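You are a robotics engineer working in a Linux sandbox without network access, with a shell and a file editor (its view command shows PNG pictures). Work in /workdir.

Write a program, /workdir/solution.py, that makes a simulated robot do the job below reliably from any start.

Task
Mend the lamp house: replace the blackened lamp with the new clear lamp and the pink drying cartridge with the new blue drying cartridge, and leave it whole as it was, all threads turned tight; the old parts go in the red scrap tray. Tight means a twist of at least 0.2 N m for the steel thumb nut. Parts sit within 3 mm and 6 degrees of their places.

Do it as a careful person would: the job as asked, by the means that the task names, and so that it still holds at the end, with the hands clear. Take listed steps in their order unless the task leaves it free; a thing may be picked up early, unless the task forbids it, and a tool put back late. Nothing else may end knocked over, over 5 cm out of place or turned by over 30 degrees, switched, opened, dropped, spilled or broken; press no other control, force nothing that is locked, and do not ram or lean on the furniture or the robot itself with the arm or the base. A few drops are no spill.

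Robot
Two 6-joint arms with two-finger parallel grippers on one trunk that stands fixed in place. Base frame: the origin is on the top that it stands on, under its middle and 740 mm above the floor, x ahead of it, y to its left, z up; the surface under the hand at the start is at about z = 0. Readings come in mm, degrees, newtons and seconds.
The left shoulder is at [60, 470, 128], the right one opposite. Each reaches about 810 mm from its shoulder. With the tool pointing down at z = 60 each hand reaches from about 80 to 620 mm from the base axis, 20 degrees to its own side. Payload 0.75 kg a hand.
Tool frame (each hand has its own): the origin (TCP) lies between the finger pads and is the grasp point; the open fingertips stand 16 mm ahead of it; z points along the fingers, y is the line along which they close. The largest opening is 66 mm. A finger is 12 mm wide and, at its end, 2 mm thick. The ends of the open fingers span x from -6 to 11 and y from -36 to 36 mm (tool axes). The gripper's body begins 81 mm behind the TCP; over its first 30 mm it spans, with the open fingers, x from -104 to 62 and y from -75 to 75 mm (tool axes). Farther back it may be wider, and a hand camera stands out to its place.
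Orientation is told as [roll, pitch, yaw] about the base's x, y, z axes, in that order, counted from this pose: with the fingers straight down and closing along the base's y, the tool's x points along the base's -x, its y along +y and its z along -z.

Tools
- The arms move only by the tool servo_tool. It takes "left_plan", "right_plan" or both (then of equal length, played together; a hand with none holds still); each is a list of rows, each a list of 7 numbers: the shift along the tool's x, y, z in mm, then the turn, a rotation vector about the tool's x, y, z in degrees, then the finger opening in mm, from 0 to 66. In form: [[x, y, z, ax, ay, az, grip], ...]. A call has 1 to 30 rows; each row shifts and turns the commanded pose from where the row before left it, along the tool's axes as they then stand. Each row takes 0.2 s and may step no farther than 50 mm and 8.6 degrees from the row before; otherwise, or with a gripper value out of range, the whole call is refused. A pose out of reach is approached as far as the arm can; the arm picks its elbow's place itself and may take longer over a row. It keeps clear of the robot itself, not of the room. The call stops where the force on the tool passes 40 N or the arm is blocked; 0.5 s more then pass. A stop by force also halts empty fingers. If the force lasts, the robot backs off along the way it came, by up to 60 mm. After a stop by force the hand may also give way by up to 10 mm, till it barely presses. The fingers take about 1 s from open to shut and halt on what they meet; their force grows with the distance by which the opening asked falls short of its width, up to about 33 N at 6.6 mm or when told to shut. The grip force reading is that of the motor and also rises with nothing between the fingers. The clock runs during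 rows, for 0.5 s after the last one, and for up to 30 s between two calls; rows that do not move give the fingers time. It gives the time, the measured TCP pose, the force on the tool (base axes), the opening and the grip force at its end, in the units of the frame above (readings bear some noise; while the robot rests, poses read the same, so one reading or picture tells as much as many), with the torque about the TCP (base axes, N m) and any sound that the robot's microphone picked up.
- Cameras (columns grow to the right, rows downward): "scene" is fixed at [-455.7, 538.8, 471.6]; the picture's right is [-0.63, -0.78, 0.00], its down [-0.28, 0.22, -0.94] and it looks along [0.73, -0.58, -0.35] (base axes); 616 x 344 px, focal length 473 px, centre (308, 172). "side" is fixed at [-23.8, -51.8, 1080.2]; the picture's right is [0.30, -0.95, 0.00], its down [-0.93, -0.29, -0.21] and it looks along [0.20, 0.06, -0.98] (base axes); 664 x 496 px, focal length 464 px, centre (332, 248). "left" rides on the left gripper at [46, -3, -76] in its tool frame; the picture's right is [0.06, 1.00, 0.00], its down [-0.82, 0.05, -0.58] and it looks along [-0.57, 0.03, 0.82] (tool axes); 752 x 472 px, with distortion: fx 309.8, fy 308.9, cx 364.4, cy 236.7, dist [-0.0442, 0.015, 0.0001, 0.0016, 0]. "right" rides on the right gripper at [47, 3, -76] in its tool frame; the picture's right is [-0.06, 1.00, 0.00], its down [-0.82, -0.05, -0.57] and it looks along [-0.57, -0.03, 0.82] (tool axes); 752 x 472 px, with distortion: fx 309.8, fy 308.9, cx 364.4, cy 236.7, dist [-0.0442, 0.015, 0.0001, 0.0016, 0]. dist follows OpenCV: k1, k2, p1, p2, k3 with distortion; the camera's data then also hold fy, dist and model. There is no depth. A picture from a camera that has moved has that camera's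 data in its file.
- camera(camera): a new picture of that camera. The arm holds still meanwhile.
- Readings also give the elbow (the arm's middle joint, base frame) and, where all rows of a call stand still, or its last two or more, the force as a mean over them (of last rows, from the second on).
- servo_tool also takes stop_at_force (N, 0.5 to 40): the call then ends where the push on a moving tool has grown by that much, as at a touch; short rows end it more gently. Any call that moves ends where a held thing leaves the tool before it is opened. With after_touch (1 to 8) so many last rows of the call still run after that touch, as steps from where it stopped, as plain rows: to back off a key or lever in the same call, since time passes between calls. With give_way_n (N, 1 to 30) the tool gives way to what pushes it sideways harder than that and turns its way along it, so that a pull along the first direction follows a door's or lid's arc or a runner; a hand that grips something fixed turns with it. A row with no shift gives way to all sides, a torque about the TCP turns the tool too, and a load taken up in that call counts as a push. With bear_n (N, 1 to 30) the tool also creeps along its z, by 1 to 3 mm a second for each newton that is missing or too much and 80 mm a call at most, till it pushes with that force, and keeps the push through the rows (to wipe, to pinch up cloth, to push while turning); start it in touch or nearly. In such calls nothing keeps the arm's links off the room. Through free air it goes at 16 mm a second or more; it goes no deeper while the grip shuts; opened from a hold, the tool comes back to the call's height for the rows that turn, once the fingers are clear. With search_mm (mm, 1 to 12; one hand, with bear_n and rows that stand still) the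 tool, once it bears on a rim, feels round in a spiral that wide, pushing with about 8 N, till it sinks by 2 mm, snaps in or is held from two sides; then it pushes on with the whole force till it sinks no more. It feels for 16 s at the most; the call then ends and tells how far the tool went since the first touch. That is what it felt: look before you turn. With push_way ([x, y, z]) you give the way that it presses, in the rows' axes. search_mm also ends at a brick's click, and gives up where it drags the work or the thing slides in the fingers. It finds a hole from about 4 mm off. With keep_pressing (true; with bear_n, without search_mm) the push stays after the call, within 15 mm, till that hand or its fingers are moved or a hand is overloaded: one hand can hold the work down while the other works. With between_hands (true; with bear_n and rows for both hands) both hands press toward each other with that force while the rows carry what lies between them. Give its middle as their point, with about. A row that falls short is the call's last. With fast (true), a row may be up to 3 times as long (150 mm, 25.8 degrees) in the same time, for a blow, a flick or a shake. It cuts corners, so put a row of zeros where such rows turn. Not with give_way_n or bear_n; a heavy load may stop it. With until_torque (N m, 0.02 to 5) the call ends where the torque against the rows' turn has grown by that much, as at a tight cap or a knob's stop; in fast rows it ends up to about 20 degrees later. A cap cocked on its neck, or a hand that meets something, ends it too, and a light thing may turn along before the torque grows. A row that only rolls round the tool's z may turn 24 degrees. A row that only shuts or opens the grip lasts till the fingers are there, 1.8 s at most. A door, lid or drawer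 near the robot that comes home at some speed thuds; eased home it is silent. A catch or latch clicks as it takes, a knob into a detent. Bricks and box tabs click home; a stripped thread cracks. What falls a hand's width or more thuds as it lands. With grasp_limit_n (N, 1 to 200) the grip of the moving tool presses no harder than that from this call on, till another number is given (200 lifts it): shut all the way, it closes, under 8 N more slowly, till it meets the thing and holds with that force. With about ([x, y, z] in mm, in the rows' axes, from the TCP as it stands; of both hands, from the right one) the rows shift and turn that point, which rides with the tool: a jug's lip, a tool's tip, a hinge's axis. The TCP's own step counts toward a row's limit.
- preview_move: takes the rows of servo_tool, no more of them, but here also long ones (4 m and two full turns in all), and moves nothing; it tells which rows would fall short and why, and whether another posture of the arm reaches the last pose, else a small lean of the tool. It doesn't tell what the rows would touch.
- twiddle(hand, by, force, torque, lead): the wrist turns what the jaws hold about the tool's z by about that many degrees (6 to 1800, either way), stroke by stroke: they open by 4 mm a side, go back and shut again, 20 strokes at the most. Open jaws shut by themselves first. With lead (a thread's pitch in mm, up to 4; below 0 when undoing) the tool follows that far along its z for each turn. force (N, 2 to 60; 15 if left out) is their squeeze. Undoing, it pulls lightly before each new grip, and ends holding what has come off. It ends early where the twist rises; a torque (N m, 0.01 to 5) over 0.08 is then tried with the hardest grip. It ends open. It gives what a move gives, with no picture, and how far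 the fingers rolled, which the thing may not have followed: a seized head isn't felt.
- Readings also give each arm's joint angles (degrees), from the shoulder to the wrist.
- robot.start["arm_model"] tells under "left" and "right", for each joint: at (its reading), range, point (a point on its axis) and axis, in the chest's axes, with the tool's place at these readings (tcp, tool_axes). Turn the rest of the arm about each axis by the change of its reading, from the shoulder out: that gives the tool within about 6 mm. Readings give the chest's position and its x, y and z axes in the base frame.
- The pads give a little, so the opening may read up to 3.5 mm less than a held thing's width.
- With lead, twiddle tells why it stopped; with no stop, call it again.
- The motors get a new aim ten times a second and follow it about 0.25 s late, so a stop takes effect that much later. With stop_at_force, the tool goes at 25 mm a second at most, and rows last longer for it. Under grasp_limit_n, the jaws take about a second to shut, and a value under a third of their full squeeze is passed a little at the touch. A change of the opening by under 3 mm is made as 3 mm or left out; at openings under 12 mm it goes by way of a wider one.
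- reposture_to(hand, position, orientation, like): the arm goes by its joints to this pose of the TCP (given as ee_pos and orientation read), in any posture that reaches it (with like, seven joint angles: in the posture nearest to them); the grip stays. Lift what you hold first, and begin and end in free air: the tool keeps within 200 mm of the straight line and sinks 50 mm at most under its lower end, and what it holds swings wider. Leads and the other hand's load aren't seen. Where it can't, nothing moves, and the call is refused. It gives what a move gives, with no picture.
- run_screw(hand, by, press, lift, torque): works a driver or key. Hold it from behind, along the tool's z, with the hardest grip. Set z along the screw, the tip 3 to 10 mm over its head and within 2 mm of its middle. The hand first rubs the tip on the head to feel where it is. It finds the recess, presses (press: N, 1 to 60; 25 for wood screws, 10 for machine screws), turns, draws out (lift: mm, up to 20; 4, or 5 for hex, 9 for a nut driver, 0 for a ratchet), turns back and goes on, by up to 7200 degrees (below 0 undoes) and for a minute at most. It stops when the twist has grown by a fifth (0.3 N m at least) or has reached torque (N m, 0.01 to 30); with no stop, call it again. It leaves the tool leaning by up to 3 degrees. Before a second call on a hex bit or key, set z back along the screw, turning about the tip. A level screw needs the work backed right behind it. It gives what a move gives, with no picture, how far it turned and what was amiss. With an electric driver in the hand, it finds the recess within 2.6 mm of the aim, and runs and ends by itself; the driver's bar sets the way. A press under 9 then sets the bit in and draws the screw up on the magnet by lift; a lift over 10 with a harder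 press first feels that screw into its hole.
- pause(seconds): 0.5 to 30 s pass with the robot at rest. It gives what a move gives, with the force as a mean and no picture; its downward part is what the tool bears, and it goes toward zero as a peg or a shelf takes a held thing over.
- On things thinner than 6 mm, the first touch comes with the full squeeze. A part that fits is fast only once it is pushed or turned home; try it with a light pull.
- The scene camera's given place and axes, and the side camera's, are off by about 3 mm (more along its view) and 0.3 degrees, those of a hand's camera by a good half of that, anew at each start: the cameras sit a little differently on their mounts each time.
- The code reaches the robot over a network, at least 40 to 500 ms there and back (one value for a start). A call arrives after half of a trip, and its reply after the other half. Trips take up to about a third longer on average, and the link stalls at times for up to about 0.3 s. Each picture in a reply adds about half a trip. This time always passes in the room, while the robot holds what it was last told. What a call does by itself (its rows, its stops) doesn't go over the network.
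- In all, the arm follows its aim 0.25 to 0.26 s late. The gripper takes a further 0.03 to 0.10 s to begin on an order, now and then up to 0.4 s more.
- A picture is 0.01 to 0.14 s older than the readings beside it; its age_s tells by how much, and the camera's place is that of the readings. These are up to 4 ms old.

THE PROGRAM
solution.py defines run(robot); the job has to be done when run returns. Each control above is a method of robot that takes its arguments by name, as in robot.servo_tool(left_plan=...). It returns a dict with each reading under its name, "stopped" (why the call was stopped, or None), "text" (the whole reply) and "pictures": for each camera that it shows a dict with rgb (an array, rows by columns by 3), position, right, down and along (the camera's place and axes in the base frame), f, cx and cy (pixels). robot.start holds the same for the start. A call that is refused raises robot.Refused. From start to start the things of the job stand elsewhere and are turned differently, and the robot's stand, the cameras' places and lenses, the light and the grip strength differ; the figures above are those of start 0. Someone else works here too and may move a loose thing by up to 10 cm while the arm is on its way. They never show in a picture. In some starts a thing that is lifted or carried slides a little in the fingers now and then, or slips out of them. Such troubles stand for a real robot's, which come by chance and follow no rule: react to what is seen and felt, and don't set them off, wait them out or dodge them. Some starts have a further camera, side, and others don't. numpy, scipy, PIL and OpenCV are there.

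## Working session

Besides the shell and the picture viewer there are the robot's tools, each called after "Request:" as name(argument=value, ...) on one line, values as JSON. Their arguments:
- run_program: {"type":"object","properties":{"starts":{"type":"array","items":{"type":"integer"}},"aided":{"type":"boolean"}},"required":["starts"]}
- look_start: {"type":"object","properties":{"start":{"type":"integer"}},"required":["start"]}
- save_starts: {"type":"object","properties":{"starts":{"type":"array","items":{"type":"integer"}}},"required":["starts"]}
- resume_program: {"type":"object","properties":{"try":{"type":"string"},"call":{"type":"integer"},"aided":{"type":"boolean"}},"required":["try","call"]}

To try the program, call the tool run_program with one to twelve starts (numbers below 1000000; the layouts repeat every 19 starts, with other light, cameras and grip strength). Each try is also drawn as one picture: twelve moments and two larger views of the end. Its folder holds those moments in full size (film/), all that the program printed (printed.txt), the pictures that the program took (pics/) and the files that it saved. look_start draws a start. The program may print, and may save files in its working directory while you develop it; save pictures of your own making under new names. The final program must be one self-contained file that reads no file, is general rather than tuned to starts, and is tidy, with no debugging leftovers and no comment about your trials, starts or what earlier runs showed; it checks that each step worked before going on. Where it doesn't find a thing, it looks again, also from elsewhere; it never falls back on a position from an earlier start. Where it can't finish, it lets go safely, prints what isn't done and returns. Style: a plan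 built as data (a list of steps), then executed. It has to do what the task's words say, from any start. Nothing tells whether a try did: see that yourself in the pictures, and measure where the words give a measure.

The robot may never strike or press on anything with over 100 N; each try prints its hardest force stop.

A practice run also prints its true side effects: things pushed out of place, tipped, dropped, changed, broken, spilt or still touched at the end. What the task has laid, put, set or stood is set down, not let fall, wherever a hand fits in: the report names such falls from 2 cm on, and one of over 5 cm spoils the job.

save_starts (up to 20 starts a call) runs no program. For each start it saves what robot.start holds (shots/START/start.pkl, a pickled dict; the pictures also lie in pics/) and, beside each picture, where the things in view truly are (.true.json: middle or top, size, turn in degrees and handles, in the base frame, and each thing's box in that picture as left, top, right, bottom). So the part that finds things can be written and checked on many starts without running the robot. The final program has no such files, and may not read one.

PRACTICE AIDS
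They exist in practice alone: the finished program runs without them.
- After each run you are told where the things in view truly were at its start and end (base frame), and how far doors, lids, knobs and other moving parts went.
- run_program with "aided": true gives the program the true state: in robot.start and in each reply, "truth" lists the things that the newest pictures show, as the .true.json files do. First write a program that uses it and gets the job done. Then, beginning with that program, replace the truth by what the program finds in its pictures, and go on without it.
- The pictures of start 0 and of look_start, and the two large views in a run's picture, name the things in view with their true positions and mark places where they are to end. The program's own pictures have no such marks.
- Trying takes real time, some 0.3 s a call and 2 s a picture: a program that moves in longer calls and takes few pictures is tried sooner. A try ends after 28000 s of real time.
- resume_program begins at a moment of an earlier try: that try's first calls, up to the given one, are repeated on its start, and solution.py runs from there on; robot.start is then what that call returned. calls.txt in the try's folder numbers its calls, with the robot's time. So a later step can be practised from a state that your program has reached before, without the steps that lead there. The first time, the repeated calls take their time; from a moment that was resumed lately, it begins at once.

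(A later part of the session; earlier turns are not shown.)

Request:
run_program(starts=[194,195,196,197,198,199,200,201,202,204,205,206])

```text
start 194: the program ran to its end; ended at 1333 s after 701 calls; force stops 0; side effects: none; picture: runs/087_start194/film.png
truly, at the start (base frame, mm): lamp house base middle [169.0, 72.0, 52.0], turned -130.0 degrees; lamp hood middle [173.0, 68.0, 75.0], turned -130.0 degrees; blue drying cartridge middle [177.0, -67.0, 10.0], turned 172.0 degrees; clear lamp middle [243.0, -100.0, 14.0], turned 44.0 degrees; steel thumb nut middle [204.0, 105.0, 104.0], turned -130.0 degrees; steel thumb nut middle [141.0, 32.0, 104.0], turned -130.0 degrees; lamp scrap top [30.0, -240.0, 4.0], turned -90.0 degrees; leaflet middle [423.0, 37.0, 133.0], turned -97.0 degrees; spares holder middle [180.0, -240.0, 10.0], turned -90.0 degrees; red scrap tray middle [30.0, -240.0, 15.0], turned -90.0 degrees
truly, at the end (base frame, mm): lamp house base middle [160.0, 79.0, 52.0], turned -137.0 degrees; lamp hood middle [164.0, 75.0, 75.0], turned -137.0 degrees; steel thumb nut middle [129.0, 42.0, 104.0], turned -58.0 degrees; steel thumb nut middle [199.0, 108.0, 104.0], turned -100.0 degrees; blackened lamp middle [26.0, -280.0, 18.0], turned -100.0 degrees; pink drying cartridge middle [28.0, -204.0, 14.0], turned 150.0 degrees; lamp scrap top [30.0, -240.0, 4.0], turned -90.0 degrees; spares holder middle [180.0, -240.0, 10.0], turned -90.0 degrees; red scrap tray middle [30.0, -240.0, 15.0], turned -90.0 degrees
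The lamp house is mended.

start 195: the program ran to its end; ended at 1392 s after 745 calls; force stops 0; side effects: none; picture: runs/087_start195/film.png
truly, at the start (base frame, mm): lamp house base middle [167.0, 101.0, 52.0], turned -129.0 degrees; lamp hood middle [170.0, 98.0, 75.0], turned -129.0 degrees; blue drying cartridge middle [127.0, -155.0, 10.0], turned 87.0 degrees; clear lamp middle [276.0, -67.0, 14.0], turned 124.0 degrees; steel thumb nut middle [201.0, 135.0, 104.0], turned -129.0 degrees; steel thumb nut middle [141.0, 60.0, 104.0], turned -129.0 degrees; lamp scrap top [30.0, -240.0, 4.0], turned -90.0 degrees; leaflet middle [431.0, -30.0, 133.0], turned -87.0 degrees; spares holder middle [180.0, -240.0, 10.0], turned -90.0 degrees; red scrap tray middle [30.0, -240.0, 15.0], turned -90.0 degrees
truly, at the end (base frame, mm): lamp house base middle [159.0, 107.0, 52.0], turned -133.0 degrees; lamp hood middle [163.0, 103.0, 75.0], turned -133.0 degrees; steel thumb nut middle [130.0, 68.0, 104.0], turned -67.0 degrees; steel thumb nut middle [196.0, 138.0, 104.0], turned 3.0 degrees; blackened lamp middle [28.0, -202.0, 18.0], turned 101.0 degrees; pink drying cartridge middle [32.0, -276.0, 14.0], turned 180.0 degrees; lamp scrap top [30.0, -240.0, 4.0], turned -90.0 degrees; spares holder middle [180.0, -240.0, 10.0], turned -90.0 degrees; red scrap tray middle [30.0, -240.0, 15.0], turned -90.0 degrees
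The lamp house is mended.

start 196: the program ran to its end; ended at 1319 s after 710 calls; force stops 0; side effects: none; picture: runs/087_start196/film.png
truly, at the start (base frame, mm): lamp house base middle [139.0, 7.0, 52.0], turned 74.0 degrees; lamp hood middle [134.0, 8.0, 75.0], turned 74.0 degrees; blue drying cartridge middle [74.0, -135.0, 10.0], turned -136.0 degrees; clear lamp middle [-105.0, 161.0, 14.0], turned 116.0 degrees; steel thumb nut middle [121.0, -38.0, 104.0], turned 74.0 degrees; steel thumb nut middle [148.0, 54.0, 104.0], turned 74.0 degrees; lamp scrap top [170.0, 240.0, 4.0], turned 90.0 degrees; red scrap tray middle [170.0, 240.0, 15.0], turned 90.0 degrees; spares holder middle [20.0, 240.0, 10.0], turned 90.0 degrees
truly, at the end (base frame, mm): lamp house base middle [138.0, 4.0, 52.0], turned 75.0 degrees; lamp hood middle [133.0, 5.0, 75.0], turned 75.0 degrees; steel thumb nut middle [120.0, -41.0, 104.0], turned -135.0 degrees; steel thumb nut middle [145.0, 52.0, 104.0], turned -145.0 degrees; blackened lamp middle [187.0, 276.0, 18.0], turned 159.0 degrees; pink drying cartridge middle [151.0, 188.0, 14.0], turned 121.0 degrees; lamp scrap top [170.0, 240.0, 4.0], turned 90.0 degrees; red scrap tray middle [170.0, 240.0, 15.0], turned 90.0 degrees
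take off the hood: the right arm was stopped: stopped in row 5 (right hand): the held thing left the tool; the commanded pose is now the measured one
The lamp house is mended.

start 197: the program ran to its end; ended at 1568 s after 787 calls; force stops 0; side effects: none; picture: runs/087_start197/film.png
truly, at the start (base frame, mm): lamp house base middle [28.0, -171.0, 52.0], turned 73.0 degrees; lamp hood middle [24.0, -170.0, 75.0], turned 73.0 degrees; blue drying cartridge middle [117.0, 8.0, 10.0], turned -109.0 degrees; clear lamp middle [-109.0, 11.0, 14.0], turned -116.0 degrees; steel thumb nut middle [10.0, -216.0, 104.0], turned 73.0 degrees; steel thumb nut middle [37.0, -124.0, 104.0], turned 73.0 degrees; lamp scrap top [70.0, 240.0, 4.0], turned 90.0 degrees
truly, at the end (base frame, mm): lamp house base middle [32.0, -175.0, 52.0], turned 72.0 degrees; lamp hood middle [28.0, -173.0, 75.0], turned 72.0 degrees; blue drying cartridge middle [34.0, -153.0, 54.0], turned -4.0 degrees; clear lamp middle [22.0, -189.0, 59.0], turned -120.0 degrees; steel thumb nut middle [12.0, -219.0, 104.0], turned 164.0 degrees; steel thumb nut middle [42.0, -128.0, 104.0], turned 105.0 degrees; blackened lamp middle [64.0, 205.0, 18.0], turned 7.0 degrees; pink drying cartridge middle [70.0, 274.0, 14.0], turned -180.0 degrees; lamp scrap top [70.0, 240.0, 4.0], turned 90.0 degrees; red scrap tray middle [70.0, 240.0, 15.0], turned 90.0 degrees
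The lamp house is mended.

start 198: the program ran to its end; ended at 1328 s after 727 calls; force stops 0; side effects: none; picture: runs/087_start198/film.png
truly, at the start (base frame, mm): lamp house base middle [45.0, 164.0, 52.0], turned -49.0 degrees; lamp hood middle [48.0, 167.0, 75.0], turned -49.0 degrees; blue drying cartridge middle [129.0, 3.0, 10.0], turned -142.0 degrees; clear lamp middle [290.0, 19.0, 14.0], turned 14.0 degrees; steel thumb nut middle [17.0, 203.0, 104.0], turned -49.0 degrees; steel thumb nut middle [80.0, 131.0, 104.0], turned -49.0 degrees; lamp scrap top [30.0, -240.0, 4.0], turned -90.0 degrees; spares holder middle [180.0, -240.0, 10.0], turned -90.0 degrees; leaflet middle [389.0, -890.0, 133.0], turned -90.0 degrees
truly, at the end (base frame, mm): lamp house base middle [49.0, 168.0, 52.0], turned -47.0 degrees; lamp hood middle [52.0, 171.0, 75.0], turned -47.0 degrees; steel thumb nut middle [20.0, 207.0, 104.0], turned 94.0 degrees; steel thumb nut middle [85.0, 136.0, 104.0], turned -93.0 degrees; blackened lamp middle [28.0, -207.0, 18.0], turned -99.0 degrees; pink drying cartridge middle [28.0, -275.0, 14.0], turned -180.0 degrees; lamp scrap top [30.0, -240.0, 4.0], turned -90.0 degrees; spares holder middle [180.0, -240.0, 10.0], turned -90.0 degrees; red scrap tray middle [30.0, -240.0, 15.0], turned -90.0 degrees
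The lamp house is mended.

start 199: the program ran to its end; ended at 1388 s after 763 calls; force stops 0; side effects: none; picture: runs/087_start199/film.png
truly, at the start (base frame, mm): lamp house base middle [212.0, 113.0, 52.0], turned -113.0 degrees; lamp hood middle [217.0, 111.0, 75.0], turned -113.0 degrees; blue drying cartridge middle [270.0, -38.0, 10.0], turned -99.0 degrees; clear lamp middle [149.0, -28.0, 14.0], turned 108.0 degrees; steel thumb nut middle [235.0, 155.0, 104.0], turned -113.0 degrees; steel thumb nut middle [198.0, 67.0, 104.0], turned -113.0 degrees; lamp scrap top [80.0, -240.0, 4.0], turned -90.0 degrees; leaflet middle [435.0, 13.0, 133.0], turned -92.0 degrees; spares holder middle [230.0, -240.0, 10.0], turned -90.0 degrees; red scrap tray middle [80.0, -240.0, 15.0], turned -90.0 degrees
truly, at the end (base frame, mm): lamp house base middle [206.0, 120.0, 52.0], turned -123.0 degrees; lamp hood middle [210.0, 117.0, 75.0], turned -123.0 degrees; steel thumb nut middle [184.0, 77.0, 104.0], turned -4.0 degrees; steel thumb nut middle [237.0, 157.0, 104.0], turned 32.0 degrees; blackened lamp middle [92.0, -201.0, 18.0], turned -178.0 degrees; pink drying cartridge middle [100.0, -293.0, 14.0], turned 61.0 degrees; lamp scrap top [79.0, -243.0, 4.0], turned -90.0 degrees; spares holder middle [230.0, -240.0, 10.0], turned -90.0 degrees; red scrap tray middle [79.0, -243.0, 15.0], turned -90.0 degrees
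The lamp house is mended.

start 200: the program ran to its end; ended at 1441 s after 740 calls; force stops 0; side effects: none; picture: runs/087_start200/film.png
truly, at the start (base frame, mm): lamp house base middle [59.0, 188.0, 52.0], turned -100.0 degrees; lamp hood middle [64.0, 187.0, 75.0], turned -100.0 degrees; blue drying cartridge middle [158.0, 32.0, 10.0], turned -149.0 degrees; clear lamp middle [342.0, -182.0, 14.0], turned 7.0 degrees; steel thumb nut middle [72.0, 234.0, 104.0], turned -100.0 degrees; steel thumb nut middle [55.0, 140.0, 104.0], turned -100.0 degrees; lamp scrap top [30.0, -240.0, 4.0], turned -90.0 degrees; leaflet middle [367.0, 124.0, 133.0], turned -106.0 degrees; spares holder middle [180.0, -240.0, 10.0], turned -90.0 degrees; leaflet middle [389.0, -890.0, 133.0], turned -90.0 degrees
truly, at the end (base frame, mm): lamp house base middle [56.0, 194.0, 52.0], turned -99.0 degrees; lamp hood middle [62.0, 193.0, 75.0], turned -100.0 degrees; steel thumb nut middle [54.0, 146.0, 104.0], turned 4.0 degrees; steel thumb nut middle [69.0, 241.0, 104.0], turned 16.0 degrees; blackened lamp middle [15.0, -220.0, 18.0], turned 156.0 degrees; pink drying cartridge middle [55.0, -273.0, 14.0], turned 30.0 degrees; lamp scrap top [30.0, -240.0, 4.0], turned -90.0 degrees; spares holder middle [180.0, -240.0, 10.0], turned -90.0 degrees; leaflet middle [367.0, 124.0, 133.0], turned -106.0 degrees; red scrap tray middle [30.0, -240.0, 15.0], turned -90.0 degrees
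The lamp house is mended.

start 201: the program ran to its end; ended at 1504 s after 874 calls; force stops 0; side effects: none; picture: runs/087_start201/film.png
truly, at the start (base frame, mm): lamp house base middle [459.0, -74.0, 52.0], turned 55.0 degrees; lamp hood middle [455.0, -71.0, 75.0], turned 55.0 degrees; blue drying cartridge middle [222.0, 245.0, 10.0], turned -104.0 degrees; clear lamp middle [424.0, 88.0, 14.0], turned 28.0 degrees; steel thumb nut middle [427.0, -111.0, 104.0], turned 55.0 degrees; steel thumb nut middle [483.0, -32.0, 104.0], turned 55.0 degrees; lamp scrap top [470.0, 240.0, 4.0], turned 90.0 degrees; leaflet middle [186.0, -118.0, 133.0], turned 86.0 degrees; spares holder middle [320.0, 240.0, 10.0], turned 90.0 degrees; red scrap tray middle [470.0, 240.0, 15.0], turned 90.0 degrees
truly, at the end (base frame, mm): lamp house base middle [458.0, -74.0, 52.0], turned 55.0 degrees; lamp hood middle [454.0, -71.0, 75.0], turned 54.0 degrees; blue drying cartridge middle [466.0, -54.0, 54.0], turned -48.0 degrees; steel thumb nut middle [426.0, -110.0, 104.0], turned -70.0 degrees; steel thumb nut middle [481.0, -32.0, 104.0], turned 165.0 degrees; blackened lamp middle [470.0, 207.0, 18.0], turned -123.0 degrees; pink drying cartridge middle [453.0, 277.0, 14.0], turned -120.0 degrees; lamp scrap top [471.0, 242.0, 4.0], turned 90.0 degrees; spares holder middle [320.0, 240.0, 10.0], turned 90.0 degrees; leaflet middle [186.0, -118.0, 133.0], turned 86.0 degrees; red scrap tray middle [471.0, 242.0, 15.0], turned 90.0 degrees
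put on and tighten a thumb nut: the thumb nut has moved
The lamp house is mended.

start 202: the program ran to its end; ended at 1465 s after 763 calls; force stops 0; side effects: none; picture: runs/087_start202/film.png
truly, at the start (base frame, mm): lamp house base middle [166.0, 124.0, 52.0], turned -105.0 degrees; lamp hood middle [171.0, 123.0, 75.0], turned -105.0 degrees; blue drying cartridge middle [151.0, -98.0, 10.0], turned 12.0 degrees; clear lamp middle [235.0, -35.0, 14.0], turned 66.0 degrees; steel thumb nut middle [184.0, 169.0, 104.0], turned -105.0 degrees; steel thumb nut middle [158.0, 76.0, 104.0], turned -105.0 degrees; lamp scrap top [80.0, -240.0, 4.0], turned -90.0 degrees; leaflet middle [437.0, 98.0, 133.0], turned -88.0 degrees; spares holder middle [230.0, -240.0, 10.0], turned -90.0 degrees; red scrap tray middle [80.0, -240.0, 15.0], turned -90.0 degrees
truly, at the end (base frame, mm): lamp house base middle [166.0, 125.0, 52.0], turned -106.0 degrees; lamp hood middle [172.0, 123.0, 75.0], turned -106.0 degrees; steel thumb nut middle [158.0, 78.0, 104.0], turned -12.0 degrees; steel thumb nut middle [184.0, 170.0, 104.0], turned 0.0 degrees; blackened lamp middle [91.0, -202.0, 18.0], turned -177.0 degrees; pink drying cartridge middle [79.0, -274.0, 14.0], turned 0.0 degrees; lamp scrap top [80.0, -240.0, 4.0], turned -90.0 degrees; spares holder middle [230.0, -240.0, 10.0], turned -90.0 degrees; red scrap tray middle [80.0, -240.0, 15.0], turned -90.0 degrees
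The lamp house is mended.

start 204: the program ran to its end; ended at 1519 s after 850 calls; force stops 0; side effects: none; picture: runs/087_start204/film.png
truly, at the start (base frame, mm): lamp house base middle [81.0, 188.0, 52.0], turned -19.0 degrees; lamp hood middle [82.0, 193.0, 75.0], turned -19.0 degrees; blue drying cartridge middle [172.0, -78.0, 10.0], turned 97.0 degrees; clear lamp middle [234.0, -24.0, 14.0], turned 80.0 degrees; steel thumb nut middle [37.0, 209.0, 104.0], turned -19.0 degrees; steel thumb nut middle [128.0, 177.0, 104.0], turned -19.0 degrees; lamp scrap top [30.0, -240.0, 4.0], turned -90.0 degrees; spares holder middle [180.0, -240.0, 10.0], turned -90.0 degrees; leaflet middle [389.0, -890.0, 133.0], turned -90.0 degrees
truly, at the end (base frame, mm): lamp house base middle [81.0, 188.0, 52.0], turned -18.0 degrees; lamp hood middle [83.0, 193.0, 75.0], turned -18.0 degrees; steel thumb nut middle [37.0, 208.0, 104.0], turned 97.0 degrees; steel thumb nut middle [128.0, 178.0, 104.0], turned -171.0 degrees; blackened lamp middle [6.0, -201.0, 18.0], turned -39.0 degrees; pink drying cartridge middle [29.0, -272.0, 14.0], turned -180.0 degrees; lamp scrap top [26.0, -237.0, 4.0], turned -90.0 degrees; spares holder middle [180.0, -240.0, 10.0], turned -90.0 degrees
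put on and tighten a thumb nut: the left arm was stopped: stopped in row 5 (left hand): the held thing left the tool; the commanded pose is now the measured one
put on and tighten a thumb nut: the thumb nut has moved
The lamp house is mended.

start 205: the program ran to its end; ended at 1381 s after 755 calls; force stops 0; side effects: none; picture: runs/087_start205/film.png
truly, at the start (base frame, mm): lamp house base middle [152.0, 45.0, 52.0], turned -75.0 degrees; lamp hood middle [157.0, 46.0, 75.0], turned -75.0 degrees; blue drying cartridge middle [118.0, -113.0, 10.0], turned -4.0 degrees; clear lamp middle [361.0, -214.0, 14.0], turned -57.0 degrees; steel thumb nut middle [145.0, 93.0, 104.0], turned -75.0 degrees; steel thumb nut middle [169.0, 0.0, 104.0], turned -75.0 degrees; lamp scrap top [80.0, -240.0, 4.0], turned -90.0 degrees; leaflet middle [448.0, 81.0, 133.0], turned -74.0 degrees; spares holder middle [230.0, -240.0, 10.0], turned -90.0 degrees; red scrap tray middle [80.0, -240.0, 15.0], turned -90.0 degrees
truly, at the end (base frame, mm): lamp house base middle [151.0, 45.0, 52.0], turned -76.0 degrees; lamp hood middle [157.0, 46.0, 75.0], turned -76.0 degrees; steel thumb nut middle [144.0, 93.0, 104.0], turned 36.0 degrees; steel thumb nut middle [168.0, 0.0, 104.0], turned 28.0 degrees; blackened lamp middle [78.0, -278.0, 18.0], turned -99.0 degrees; pink drying cartridge middle [81.0, -202.0, 14.0], turned 90.0 degrees; lamp scrap top [80.0, -240.0, 4.0], turned -90.0 degrees; spares holder middle [230.0, -240.0, 10.0], turned -90.0 degrees; red scrap tray middle [80.0, -240.0, 15.0], turned -90.0 degrees
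The lamp house is mended.

start 206: the program ran to its end; ended at 1378 s after 737 calls; force stops 0; side effects: none; picture: runs/087_start206/film.png
truly, at the start (base frame, mm): lamp house base middle [140.0, 56.0, 52.0], turned -83.0 degrees; lamp hood middle [145.0, 57.0, 75.0], turned -83.0 degrees; blue drying cartridge middle [125.0, -90.0, 10.0], turned -146.0 degrees; clear lamp middle [239.0, -306.0, 14.0], turned -166.0 degrees; steel thumb nut middle [139.0, 104.0, 104.0], turned -83.0 degrees; steel thumb nut middle [151.0, 9.0, 104.0], turned -83.0 degrees; lamp scrap top [30.0, -240.0, 4.0], turned -90.0 degrees; leaflet middle [392.0, 38.0, 133.0], turned -104.0 degrees; spares holder middle [180.0, -240.0, 10.0], turned -90.0 degrees; red scrap tray middle [30.0, -240.0, 15.0], turned -90.0 degrees
truly, at the end (base frame, mm): lamp house base middle [139.0, 57.0, 52.0], turned -83.0 degrees; lamp hood middle [145.0, 58.0, 75.0], turned -83.0 degrees; steel thumb nut middle [138.0, 106.0, 104.0], turned 55.0 degrees; steel thumb nut middle [150.0, 10.0, 104.0], turned 48.0 degrees; blackened lamp middle [29.0, -208.0, 18.0], turned -99.0 degrees; pink drying cartridge middle [11.0, -296.0, 14.0], turned -60.0 degrees; lamp scrap top [30.0, -240.0, 4.0], turned -90.0 degrees; spares holder middle [180.0, -240.0, 10.0], turned -90.0 degrees; red scrap tray middle [30.0, -240.0, 15.0], turned -90.0 degrees
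The lamp house is mended.
```

```bash
cd /workdir
python3 - <<'EOF'
import glob,re
v=[]
for f in sorted(glob.glob('runs/084_*/log.txt')):
    t=open(f).read()
    for k in (14,15):
        seg=t.split('STEP %d'%k)[1].split('STEP %d'%(k+1))[0]
        m=[abs(float(x)) for x in re.findall(r'\] stroke .*?M\[[^,]*,[^,]*, *([-\d.]+)\]',seg)]
        v.append(max(m[-3:]))
print('largest twist read in the last strokes, per nut:',sorted(v))
EOF
for s in 194 195 196 197 198 199 200 201 202 204 205 206; do echo -n "$s:$(tail -1 runs/087_start$s/calls.txt | cut -d' ' -f1) "; done
cat > solution.py <<'EOF'
def run(robot):
    seen = {}
    for name in ("side", "scene"):
        for t in robot.camera(camera=name)["truth"]:
            if any(w in t["name"] for w in ("clear", "blue", "leaflet")) and abs(t["centre"][1]) < 600:
                seen[t["name"]] = (t["centre"], t.get("yaw"), t.get("tilt"))
    print(seen)
EOF
```

```text
largest twist read in the last strokes, per nut: [0.21, 0.28, 0.3, 0.31, 0.31, 0.31, 0.32, 0.33, 0.33, 0.33, 0.34, 0.34, 0.35, 0.35, 0.36, 0.36, 0.37, 0.37, 0.38, 0.39, 0.4, 0.41, 0.42, 0.42]
194:701 195:745 196:710 197:787 198:727 199:763 200:740 201:874 202:763 204:850 205:755 206:737 
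```

```bash
cd /workdir && ls -la && cat solution.py | head -50 && wc final_v4.py && ls runs | tail -20
```

```text
total 1008
drwxr-xr-x   9 agent agent   4096 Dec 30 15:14 .
drwxr-xr-x  22 root  root    4096 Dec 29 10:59 ..
-rw-r--r--   1 agent agent     43 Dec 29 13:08 .gitignore
drwxr-xr-x   2 agent agent   4096 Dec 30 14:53 __pycache__
-rw-r--r--   1 agent agent    220 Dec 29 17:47 all13.sh
-rw-r--r--   1 agent agent    359 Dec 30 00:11 all16.sh
-rw-r--r--   1 agent agent    217 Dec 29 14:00 all3.sh
-rw-r--r--   1 agent agent    524 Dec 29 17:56 build.py
-rw-r--r--   1 agent agent   3846 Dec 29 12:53 dev.py
-rw-r--r--   1 agent agent   6400 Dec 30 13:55 devlog.py
-rw-r--r--   1 agent agent 128481 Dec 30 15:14 devsol.py
-rw-r--r--   1 agent agent   2035 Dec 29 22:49 e1.py
-rw-r--r--   1 agent agent    447 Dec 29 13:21 ed.py
-rw-r--r--   1 agent agent   5315 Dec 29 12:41 exp.py
-rw-r--r--   1 agent agent 110245 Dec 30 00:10 fallback_059.py
-rw-r--r--   1 agent agent 112906 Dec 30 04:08 final_v1.py
-rw-r--r--   1 agent agent 117284 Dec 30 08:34 final_v2.py
-rw-r--r--   1 agent agent 119208 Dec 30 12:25 final_v3.py
-rw-r--r--   1 agent agent 120491 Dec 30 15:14 final_v4.py
-rw-r--r--   1 agent agent    701 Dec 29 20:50 hc.py
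-rw-r--r--   1 agent agent    906 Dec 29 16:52 lampset.py
-rw-r--r--   1 agent agent    258 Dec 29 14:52 lg.sh
-rw-r--r--   1 agent agent    760 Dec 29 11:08 mont.py
-rw-r--r--   1 agent agent    358 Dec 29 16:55 nl.sh
-rw-r--r--   1 agent agent   1893 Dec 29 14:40 ov.py
drwxr-xr-x   2 agent agent   4096 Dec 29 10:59 pics
-rw-r--r--   1 agent agent   1991 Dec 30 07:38 probe.py
drwxr-xr-x 285 agent agent  12288 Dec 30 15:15 runs
drwxr-xr-x  45 agent agent   4096 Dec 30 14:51 shots
-rw-r--r--   1 agent agent    315 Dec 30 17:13 solution.py
drwxr-xr-x   2 agent agent   4096 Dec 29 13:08 src
-rw-r--r--   1 agent agent    693 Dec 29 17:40 st.py
drwxr-xr-x   3 agent agent   4096 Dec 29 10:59 start0
-rw-r--r--   1 agent agent   2741 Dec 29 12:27 state_open15.pkl
-rw-r--r--   1 agent agent   1402 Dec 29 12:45 state_spares15.pkl
-rw-r--r--   1 agent agent   2590 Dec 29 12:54 t1.py
-rw-r--r--   1 agent agent    860 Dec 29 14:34 t10.py
-rw-r--r--   1 agent agent    893 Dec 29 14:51 t11.py
-rw-r--r--   1 agent agent    863 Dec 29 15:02 t12.py
-rw-r--r--   1 agent agent   3323 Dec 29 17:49 t13.py
-rw-r--r--   1 agent agent   1512 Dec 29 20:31 t14.py
-rw-r--r--   1 agent agent    615 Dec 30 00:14 t15.py
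-rw-r--r--   1 agent agent   3231 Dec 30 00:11 t16.py
-rw-r--r--   1 agent agent    380 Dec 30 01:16 t17.py
-rw-r--r--   1 agent agent    854 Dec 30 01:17 t18.py
-rw-r--r--   1 agent agent    994 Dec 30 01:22 t19.py
-rw-r--r--   1 agent agent   1142 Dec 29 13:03 t2.py
-rw-r--r--   1 agent agent   1502 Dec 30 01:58 t20.py
-rw-r--r--   1 agent agent    747 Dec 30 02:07 t21.py
-rw-r--r--   1 agent agent    733 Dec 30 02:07 t22.py
-rw-r--r--   1 agent agent    453 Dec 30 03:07 t23.py
-rw-r--r--   1 agent agent   1547 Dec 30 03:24 t24.py
-rw-r--r--   1 agent agent   1310 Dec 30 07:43 t25.py
-rw-r--r--   1 agent agent   2389 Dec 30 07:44 t26.py
-rw-r--r--   1 agent agent    922 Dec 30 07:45 t27.py
-rw-r--r--   1 agent agent    756 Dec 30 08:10 t28.py
-rw-r--r--   1 agent agent    513 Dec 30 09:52 t29.py
-rw-r--r--   1 agent agent   3322 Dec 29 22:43 t3.py
-rw-r--r--   1 agent agent   1369 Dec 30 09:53 t30.py
-rw-r--r--   1 agent agent    771 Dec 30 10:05 t31.py
-rw-r--r--   1 agent agent   1137 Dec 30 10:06 t32.py
-rw-r--r--   1 agent agent    632 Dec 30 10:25 t33.py
-rw-r--r--   1 agent agent    893 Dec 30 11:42 t34.py
-rw-r--r--   1 agent agent    644 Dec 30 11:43 t35.py
-rw-r--r--   1 agent agent   1056 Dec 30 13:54 t36.py
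-rw-r--r--   1 agent agent    359 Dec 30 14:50 t37.py
-rw-r--r--   1 agent agent    491 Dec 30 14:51 t38.py
-rw-r--r--   1 agent agent    501 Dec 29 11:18 t4.py
-rw-r--r--   1 agent agent   1229 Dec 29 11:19 t5.py
-rw-r--r--   1 agent agent   1372 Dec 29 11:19 t6.py
-rw-r--r--   1 agent agent   1373 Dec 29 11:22 t7.py
-rw-r--r--   1 agent agent    988 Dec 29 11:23 t8.py
-rw-r--r--   1 agent agent    735 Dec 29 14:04 t9.py
drwxr-xr-x   3 agent agent   4096 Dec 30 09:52 v
-rw-r--r--   1 agent agent   1026 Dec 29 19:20 wc.py
def run(robot):
    seen = {}
    for name in ("side", "scene"):
        for t in robot.camera(camera=name)["truth"]:
            if any(w in t["name"] for w in ("clear", "blue", "leaflet")) and abs(t["centre"][1]) < 600:
                seen[t["name"]] = (t["centre"], t.get("yaw"), t.get("tilt"))
    print(seen)
  2332  15099 120491 final_v4.py
084_start188
084_start189
084_start190
084_start191
084_start192
084_start193
086_start184
086_start32
087_start194
087_start195
087_start196
087_start197
087_start198
087_start199
087_start200
087_start201
087_start202
087_start204
087_start205
087_start206
```

Request:
resume_program(try="runs/087_start194", call=701, aided=true)

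```text
start 194: the program ran to its end; ended at 1334 s after 2 calls; force stops 0; side effects: none; picture: runs/088_start194/film.png
truly, at the start (base frame, mm): lamp house base middle [169.0, 72.0, 52.0], turned -130.0 degrees; lamp hood middle [173.0, 68.0, 75.0], turned -130.0 degrees; blue drying cartridge middle [177.0, -67.0, 10.0], turned 172.0 degrees; clear lamp middle [243.0, -100.0, 14.0], turned 44.0 degrees; steel thumb nut middle [204.0, 105.0, 104.0], turned -130.0 degrees; steel thumb nut middle [141.0, 32.0, 104.0], turned -130.0 degrees; lamp scrap top [30.0, -240.0, 4.0], turned -90.0 degrees; leaflet middle [423.0, 37.0, 133.0], turned -97.0 degrees; spares holder middle [180.0, -240.0, 10.0], turned -90.0 degrees; red scrap tray middle [30.0, -240.0, 15.0], turned -90.0 degrees
truly, at the end (base frame, mm): lamp house base middle [160.0, 79.0, 52.0], turned -137.0 degrees; lamp hood middle [164.0, 75.0, 75.0], turned -137.0 degrees; steel thumb nut middle [129.0, 42.0, 104.0], turned -58.0 degrees; steel thumb nut middle [199.0, 108.0, 104.0], turned -100.0 degrees; blackened lamp middle [26.0, -280.0, 18.0], turned -100.0 degrees; pink drying cartridge middle [28.0, -204.0, 14.0], turned 150.0 degrees; lamp scrap top [30.0, -240.0, 4.0], turned -90.0 degrees; spares holder middle [180.0, -240.0, 10.0], turned -90.0 degrees; red scrap tray middle [30.0, -240.0, 15.0], turned -90.0 degrees
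{'blue drying cartridge': ([148.0, 60.0, 54.0], -49.0, 1), 'clear lamp': ([176.0, 86.0, 59.0], 39.0, 0)}
```

```bash
cd /workdir && cat solution.py && ls -la final_v4.py && ls runs | tail -4
```

```text
def run(robot):
    seen = {}
    for name in ("side", "scene"):
        for t in robot.camera(camera=name)["truth"]:
            if any(w in t["name"] for w in ("clear", "blue", "leaflet")) and abs(t["centre"][1]) < 600:
                seen[t["name"]] = (t["centre"], t.get("yaw"), t.get("tilt"))
    print(seen)
-rw-r--r-- 1 agent agent 120491 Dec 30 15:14 final_v4.py
087_start204
087_start205
087_start206
088_start194
```

Request:
resume_program(try="runs/087_start196", call=710, aided=true)

```text
start 196: the program ran to its end; ended at 1319 s after 2 calls; force stops 0; side effects: none; picture: runs/089_start196/film.png
truly, at the start (base frame, mm): lamp house base middle [139.0, 7.0, 52.0], turned 74.0 degrees; lamp hood middle [134.0, 8.0, 75.0], turned 74.0 degrees; blue drying cartridge middle [74.0, -135.0, 10.0], turned -136.0 degrees; clear lamp middle [-105.0, 161.0, 14.0], turned 116.0 degrees; steel thumb nut middle [121.0, -38.0, 104.0], turned 74.0 degrees; steel thumb nut middle [148.0, 54.0, 104.0], turned 74.0 degrees; lamp scrap top [170.0, 240.0, 4.0], turned 90.0 degrees; red scrap tray middle [170.0, 240.0, 15.0], turned 90.0 degrees; spares holder middle [20.0, 240.0, 10.0], turned 90.0 degrees
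truly, at the end (base frame, mm): lamp house base middle [138.0, 4.0, 52.0], turned 75.0 degrees; lamp hood middle [133.0, 5.0, 75.0], turned 75.0 degrees; steel thumb nut middle [120.0, -41.0, 104.0], turned -135.0 degrees; steel thumb nut middle [145.0, 52.0, 104.0], turned -145.0 degrees; blackened lamp middle [187.0, 276.0, 18.0], turned 159.0 degrees; pink drying cartridge middle [151.0, 188.0, 14.0], turned 121.0 degrees; lamp scrap top [170.0, 240.0, 4.0], turned 90.0 degrees; red scrap tray middle [170.0, 240.0, 15.0], turned 90.0 degrees
{'blue drying cartridge': ([138.0, 26.0, 54.0], -14.0, 1), 'clear lamp': ([128.0, -11.0, 59.0], 86.0, 0)}
```

Request:
resume_program(try="runs/087_start204", call=850, aided=true)

```text
start 204: the program ran to its end; ended at 1519 s after 2 calls; force stops 0; side effects: none; picture: runs/090_start204/film.png
truly, at the start (base frame, mm): lamp house base middle [81.0, 188.0, 52.0], turned -19.0 degrees; lamp hood middle [82.0, 193.0, 75.0], turned -19.0 degrees; blue drying cartridge middle [172.0, -78.0, 10.0], turned 97.0 degrees; clear lamp middle [234.0, -24.0, 14.0], turned 80.0 degrees; steel thumb nut middle [37.0, 209.0, 104.0], turned -19.0 degrees; steel thumb nut middle [128.0, 177.0, 104.0], turned -19.0 degrees; lamp scrap top [30.0, -240.0, 4.0], turned -90.0 degrees; spares holder middle [180.0, -240.0, 10.0], turned -90.0 degrees; leaflet middle [389.0, -890.0, 133.0], turned -90.0 degrees
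truly, at the end (base frame, mm): lamp house base middle [81.0, 188.0, 52.0], turned -18.0 degrees; lamp hood middle [83.0, 193.0, 75.0], turned -18.0 degrees; steel thumb nut middle [37.0, 208.0, 104.0], turned 97.0 degrees; steel thumb nut middle [128.0, 178.0, 104.0], turned -171.0 degrees; blackened lamp middle [6.0, -201.0, 18.0], turned -39.0 degrees; pink drying cartridge middle [29.0, -272.0, 14.0], turned -180.0 degrees; lamp scrap top [26.0, -237.0, 4.0], turned -90.0 degrees; spares holder middle [180.0, -240.0, 10.0], turned -90.0 degrees
{'blue drying cartridge': ([102.0, 186.0, 54.0], 2.0, 0), 'clear lamp': ([66.0, 198.0, 59.0], -7.0, 0)}
```

Request:
resume_program(try="runs/087_start201", call=874, aided=true)

```text
start 201: the program ran to its end; ended at 1504 s after 2 calls; force stops 0; side effects: none; picture: runs/091_start201/film.png
truly, at the start (base frame, mm): lamp house base middle [459.0, -74.0, 52.0], turned 55.0 degrees; lamp hood middle [455.0, -71.0, 75.0], turned 55.0 degrees; blue drying cartridge middle [222.0, 245.0, 10.0], turned -104.0 degrees; clear lamp middle [424.0, 88.0, 14.0], turned 28.0 degrees; steel thumb nut middle [427.0, -111.0, 104.0], turned 55.0 degrees; steel thumb nut middle [483.0, -32.0, 104.0], turned 55.0 degrees; lamp scrap top [470.0, 240.0, 4.0], turned 90.0 degrees; leaflet middle [186.0, -118.0, 133.0], turned 86.0 degrees; spares holder middle [320.0, 240.0, 10.0], turned 90.0 degrees; red scrap tray middle [470.0, 240.0, 15.0], turned 90.0 degrees
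truly, at the end (base frame, mm): lamp house base middle [458.0, -74.0, 52.0], turned 55.0 degrees; lamp hood middle [454.0, -71.0, 75.0], turned 54.0 degrees; clear lamp middle [444.0, -85.0, 59.0], turned -122.0 degrees; steel thumb nut middle [426.0, -110.0, 104.0], turned -70.0 degrees; steel thumb nut middle [481.0, -32.0, 104.0], turned 165.0 degrees; blackened lamp middle [470.0, 207.0, 18.0], turned -123.0 degrees; pink drying cartridge middle [453.0, 277.0, 14.0], turned -120.0 degrees; lamp scrap top [471.0, 242.0, 4.0], turned 90.0 degrees; spares holder middle [320.0, 240.0, 10.0], turned 90.0 degrees; leaflet middle [186.0, -118.0, 133.0], turned 86.0 degrees; red scrap tray middle [471.0, 242.0, 15.0], turned 90.0 degrees
{'blue drying cartridge': ([466.0, -54.0, 54.0], -48.0, 0), 'clear lamp': ([444.0, -85.0, 59.0], -122.0, 0), 'leaflet': ([186.0, -118.0, 133.0], 86.0, 0)}
```

Request:
resume_program(try="runs/087_start195", call=745, aided=true)

```text
start 195: the program ran to its end; ended at 1393 s after 2 calls; force stops 0; side effects: none; picture: runs/092_start195/film.png
truly, at the start (base frame, mm): lamp house base middle [167.0, 101.0, 52.0], turned -129.0 degrees; lamp hood middle [170.0, 98.0, 75.0], turned -129.0 degrees; blue drying cartridge middle [127.0, -155.0, 10.0], turned 87.0 degrees; clear lamp middle [276.0, -67.0, 14.0], turned 124.0 degrees; steel thumb nut middle [201.0, 135.0, 104.0], turned -129.0 degrees; steel thumb nut middle [141.0, 60.0, 104.0], turned -129.0 degrees; lamp scrap top [30.0, -240.0, 4.0], turned -90.0 degrees; leaflet middle [431.0, -30.0, 133.0], turned -87.0 degrees; spares holder middle [180.0, -240.0, 10.0], turned -90.0 degrees; red scrap tray middle [30.0, -240.0, 15.0], turned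 -90.0 degrees
truly, at the end (base frame, mm): lamp house base middle [159.0, 107.0, 52.0], turned -133.0 degrees; lamp hood middle [163.0, 103.0, 75.0], turned -133.0 degrees; clear lamp middle [174.0, 116.0, 59.0], turned 35.0 degrees; steel thumb nut middle [130.0, 68.0, 104.0], turned -67.0 degrees; steel thumb nut middle [196.0, 138.0, 104.0], turned 3.0 degrees; blackened lamp middle [28.0, -202.0, 18.0], turned 101.0 degrees; pink drying cartridge middle [32.0, -276.0, 14.0], turned 180.0 degrees; lamp scrap top [30.0, -240.0, 4.0], turned -90.0 degrees; spares holder middle [180.0, -240.0, 10.0], turned -90.0 degrees; red scrap tray middle [30.0, -240.0, 15.0], turned -90.0 degrees
{'blue drying cartridge': ([148.0, 88.0, 54.0], -32.0, 0), 'clear lamp': ([174.0, 116.0, 59.0], 35.0, 0)}
```

Request:
resume_program(try="runs/087_start198", call=727, aided=true)

```text
start 198: the program ran to its end; ended at 1328 s after 2 calls; force stops 0; side effects: none; picture: runs/093_start198/film.png
truly, at the start (base frame, mm): lamp house base middle [45.0, 164.0, 52.0], turned -49.0 degrees; lamp hood middle [48.0, 167.0, 75.0], turned -49.0 degrees; blue drying cartridge middle [129.0, 3.0, 10.0], turned -142.0 degrees; clear lamp middle [290.0, 19.0, 14.0], turned 14.0 degrees; steel thumb nut middle [17.0, 203.0, 104.0], turned -49.0 degrees; steel thumb nut middle [80.0, 131.0, 104.0], turned -49.0 degrees; lamp scrap top [30.0, -240.0, 4.0], turned -90.0 degrees; spares holder middle [180.0, -240.0, 10.0], turned -90.0 degrees; leaflet middle [389.0, -890.0, 133.0], turned -90.0 degrees
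truly, at the end (base frame, mm): lamp house base middle [49.0, 168.0, 52.0], turned -47.0 degrees; lamp hood middle [52.0, 171.0, 75.0], turned -47.0 degrees; steel thumb nut middle [20.0, 207.0, 104.0], turned 94.0 degrees; steel thumb nut middle [85.0, 136.0, 104.0], turned -93.0 degrees; blackened lamp middle [28.0, -207.0, 18.0], turned -99.0 degrees; pink drying cartridge middle [28.0, -275.0, 14.0], turned -180.0 degrees; lamp scrap top [30.0, -240.0, 4.0], turned -90.0 degrees; spares holder middle [180.0, -240.0, 10.0], turned -90.0 degrees; red scrap tray middle [30.0, -240.0, 15.0], turned -90.0 degrees
{'blue drying cartridge': ([66.0, 156.0, 54.0], -36.0, 0), 'clear lamp': ([41.0, 184.0, 59.0], 121.0, 0)}
```

Request:
resume_program(try="runs/087_start199", call=763, aided=true)

```text
start 199: the program ran to its end; ended at 1389 s after 2 calls; force stops 0; side effects: none; picture: runs/094_start199/film.png
truly, at the start (base frame, mm): lamp house base middle [212.0, 113.0, 52.0], turned -113.0 degrees; lamp hood middle [217.0, 111.0, 75.0], turned -113.0 degrees; blue drying cartridge middle [270.0, -38.0, 10.0], turned -99.0 degrees; clear lamp middle [149.0, -28.0, 14.0], turned 108.0 degrees; steel thumb nut middle [235.0, 155.0, 104.0], turned -113.0 degrees; steel thumb nut middle [198.0, 67.0, 104.0], turned -113.0 degrees; lamp scrap top [80.0, -240.0, 4.0], turned -90.0 degrees; leaflet middle [435.0, 13.0, 133.0], turned -92.0 degrees; spares holder middle [230.0, -240.0, 10.0], turned -90.0 degrees; red scrap tray middle [80.0, -240.0, 15.0], turned -90.0 degrees
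truly, at the end (base frame, mm): lamp house base middle [206.0, 120.0, 52.0], turned -123.0 degrees; lamp hood middle [210.0, 117.0, 75.0], turned -123.0 degrees; blue drying cartridge middle [199.0, 100.0, 54.0], turned -113.0 degrees; steel thumb nut middle [184.0, 77.0, 104.0], turned -4.0 degrees; steel thumb nut middle [237.0, 157.0, 104.0], turned 32.0 degrees; blackened lamp middle [92.0, -201.0, 18.0], turned -178.0 degrees; pink drying cartridge middle [100.0, -293.0, 14.0], turned 61.0 degrees; lamp scrap top [79.0, -243.0, 4.0], turned -90.0 degrees; spares holder middle [230.0, -240.0, 10.0], turned -90.0 degrees; red scrap tray middle [79.0, -243.0, 15.0], turned -90.0 degrees
{'blue drying cartridge': ([199.0, 100.0, 54.0], -113.0, 0), 'clear lamp': ([220.0, 132.0, 59.0], 45.0, 0)}
```

Request:
resume_program(try="runs/087_start200", call=740, aided=true)

```text
start 200: the program ran to its end; ended at 1441 s after 2 calls; force stops 0; side effects: none; picture: runs/095_start200/film.png
truly, at the start (base frame, mm): lamp house base middle [59.0, 188.0, 52.0], turned -100.0 degrees; lamp hood middle [64.0, 187.0, 75.0], turned -100.0 degrees; blue drying cartridge middle [158.0, 32.0, 10.0], turned -149.0 degrees; clear lamp middle [342.0, -182.0, 14.0], turned 7.0 degrees; steel thumb nut middle [72.0, 234.0, 104.0], turned -100.0 degrees; steel thumb nut middle [55.0, 140.0, 104.0], turned -100.0 degrees; lamp scrap top [30.0, -240.0, 4.0], turned -90.0 degrees; leaflet middle [367.0, 124.0, 133.0], turned -106.0 degrees; spares holder middle [180.0, -240.0, 10.0], turned -90.0 degrees; leaflet middle [389.0, -890.0, 133.0], turned -90.0 degrees
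truly, at the end (base frame, mm): lamp house base middle [56.0, 194.0, 52.0], turned -99.0 degrees; lamp hood middle [62.0, 193.0, 75.0], turned -100.0 degrees; steel thumb nut middle [54.0, 146.0, 104.0], turned 4.0 degrees; steel thumb nut middle [69.0, 241.0, 104.0], turned 16.0 degrees; blackened lamp middle [15.0, -220.0, 18.0], turned 156.0 degrees; pink drying cartridge middle [55.0, -273.0, 14.0], turned 30.0 degrees; lamp scrap top [30.0, -240.0, 4.0], turned -90.0 degrees; spares holder middle [180.0, -240.0, 10.0], turned -90.0 degrees; leaflet middle [367.0, 124.0, 133.0], turned -106.0 degrees; red scrap tray middle [30.0, -240.0, 15.0], turned -90.0 degrees
{'blue drying cartridge': ([58.0, 172.0, 54.0], 152.0, 1), 'clear lamp': ([64.0, 210.0, 59.0], -87.0, 0), 'leaflet': ([367.0, 124.0, 133.0], -106.0, 0)}
```

Request:
resume_program(try="runs/087_start202", call=763, aided=true)

```text
start 202: the program ran to its end; ended at 1466 s after 2 calls; force stops 0; side effects: none; picture: runs/096_start202/film.png
truly, at the start (base frame, mm): lamp house base middle [166.0, 124.0, 52.0], turned -105.0 degrees; lamp hood middle [171.0, 123.0, 75.0], turned -105.0 degrees; blue drying cartridge middle [151.0, -98.0, 10.0], turned 12.0 degrees; clear lamp middle [235.0, -35.0, 14.0], turned 66.0 degrees; steel thumb nut middle [184.0, 169.0, 104.0], turned -105.0 degrees; steel thumb nut middle [158.0, 76.0, 104.0], turned -105.0 degrees; lamp scrap top [80.0, -240.0, 4.0], turned -90.0 degrees; leaflet middle [437.0, 98.0, 133.0], turned -88.0 degrees; spares holder middle [230.0, -240.0, 10.0], turned -90.0 degrees; red scrap tray middle [80.0, -240.0, 15.0], turned -90.0 degrees
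truly, at the end (base frame, mm): lamp house base middle [166.0, 125.0, 52.0], turned -106.0 degrees; lamp hood middle [172.0, 123.0, 75.0], turned -106.0 degrees; steel thumb nut middle [158.0, 78.0, 104.0], turned -12.0 degrees; steel thumb nut middle [184.0, 170.0, 104.0], turned 0.0 degrees; blackened lamp middle [91.0, -202.0, 18.0], turned -177.0 degrees; pink drying cartridge middle [79.0, -274.0, 14.0], turned 0.0 degrees; lamp scrap top [80.0, -240.0, 4.0], turned -90.0 degrees; spares holder middle [230.0, -240.0, 10.0], turned -90.0 degrees; red scrap tray middle [80.0, -240.0, 15.0], turned -90.0 degrees
{'blue drying cartridge': ([165.0, 103.0, 54.0], -93.0, 2), 'clear lamp': ([175.0, 140.0, 59.0], -116.0, 0)}
```

Request:
resume_program(try="runs/087_start205", call=755, aided=true)

```text
start 205: the program ran to its end; ended at 1381 s after 2 calls; force stops 0; side effects: none; picture: runs/097_start205/film.png
truly, at the start (base frame, mm): lamp house base middle [152.0, 45.0, 52.0], turned -75.0 degrees; lamp hood middle [157.0, 46.0, 75.0], turned -75.0 degrees; blue drying cartridge middle [118.0, -113.0, 10.0], turned -4.0 degrees; clear lamp middle [361.0, -214.0, 14.0], turned -57.0 degrees; steel thumb nut middle [145.0, 93.0, 104.0], turned -75.0 degrees; steel thumb nut middle [169.0, 0.0, 104.0], turned -75.0 degrees; lamp scrap top [80.0, -240.0, 4.0], turned -90.0 degrees; leaflet middle [448.0, 81.0, 133.0], turned -74.0 degrees; spares holder middle [230.0, -240.0, 10.0], turned -90.0 degrees; red scrap tray middle [80.0, -240.0, 15.0], turned -90.0 degrees
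truly, at the end (base frame, mm): lamp house base middle [151.0, 45.0, 52.0], turned -76.0 degrees; lamp hood middle [157.0, 46.0, 75.0], turned -76.0 degrees; clear lamp middle [152.0, 63.0, 59.0], turned -64.0 degrees; steel thumb nut middle [144.0, 93.0, 104.0], turned 36.0 degrees; steel thumb nut middle [168.0, 0.0, 104.0], turned 28.0 degrees; blackened lamp middle [78.0, -278.0, 18.0], turned -99.0 degrees; pink drying cartridge middle [81.0, -202.0, 14.0], turned 90.0 degrees; lamp scrap top [80.0, -240.0, 4.0], turned -90.0 degrees; spares holder middle [230.0, -240.0, 10.0], turned -90.0 degrees; red scrap tray middle [80.0, -240.0, 15.0], turned -90.0 degrees
{'blue drying cartridge': ([162.0, 26.0, 54.0], -87.0, 0), 'clear lamp': ([152.0, 63.0, 59.0], -64.0, 0)}
```

Request:
resume_program(try="runs/087_start206", call=737, aided=true)

```text
start 206: the program ran to its end; ended at 1378 s after 2 calls; force stops 0; side effects: none; picture: runs/098_start206/film.png
truly, at the start (base frame, mm): lamp house base middle [140.0, 56.0, 52.0], turned -83.0 degrees; lamp hood middle [145.0, 57.0, 75.0], turned -83.0 degrees; blue drying cartridge middle [125.0, -90.0, 10.0], turned -146.0 degrees; clear lamp middle [239.0, -306.0, 14.0], turned -166.0 degrees; steel thumb nut middle [139.0, 104.0, 104.0], turned -83.0 degrees; steel thumb nut middle [151.0, 9.0, 104.0], turned -83.0 degrees; lamp scrap top [30.0, -240.0, 4.0], turned -90.0 degrees; leaflet middle [392.0, 38.0, 133.0], turned -104.0 degrees; spares holder middle [180.0, -240.0, 10.0], turned -90.0 degrees; red scrap tray middle [30.0, -240.0, 15.0], turned -90.0 degrees
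truly, at the end (base frame, mm): lamp house base middle [139.0, 57.0, 52.0], turned -83.0 degrees; lamp hood middle [145.0, 58.0, 75.0], turned -83.0 degrees; steel thumb nut middle [138.0, 106.0, 104.0], turned 55.0 degrees; steel thumb nut middle [150.0, 10.0, 104.0], turned 48.0 degrees; blackened lamp middle [29.0, -208.0, 18.0], turned -99.0 degrees; pink drying cartridge middle [11.0, -296.0, 14.0], turned -60.0 degrees; lamp scrap top [30.0, -240.0, 4.0], turned -90.0 degrees; spares holder middle [180.0, -240.0, 10.0], turned -90.0 degrees; red scrap tray middle [30.0, -240.0, 15.0], turned -90.0 degrees
{'blue drying cartridge': ([147.0, 37.0, 54.0], -45.0, 0), 'clear lamp': ([142.0, 75.0, 59.0], -95.0, 0)}
```

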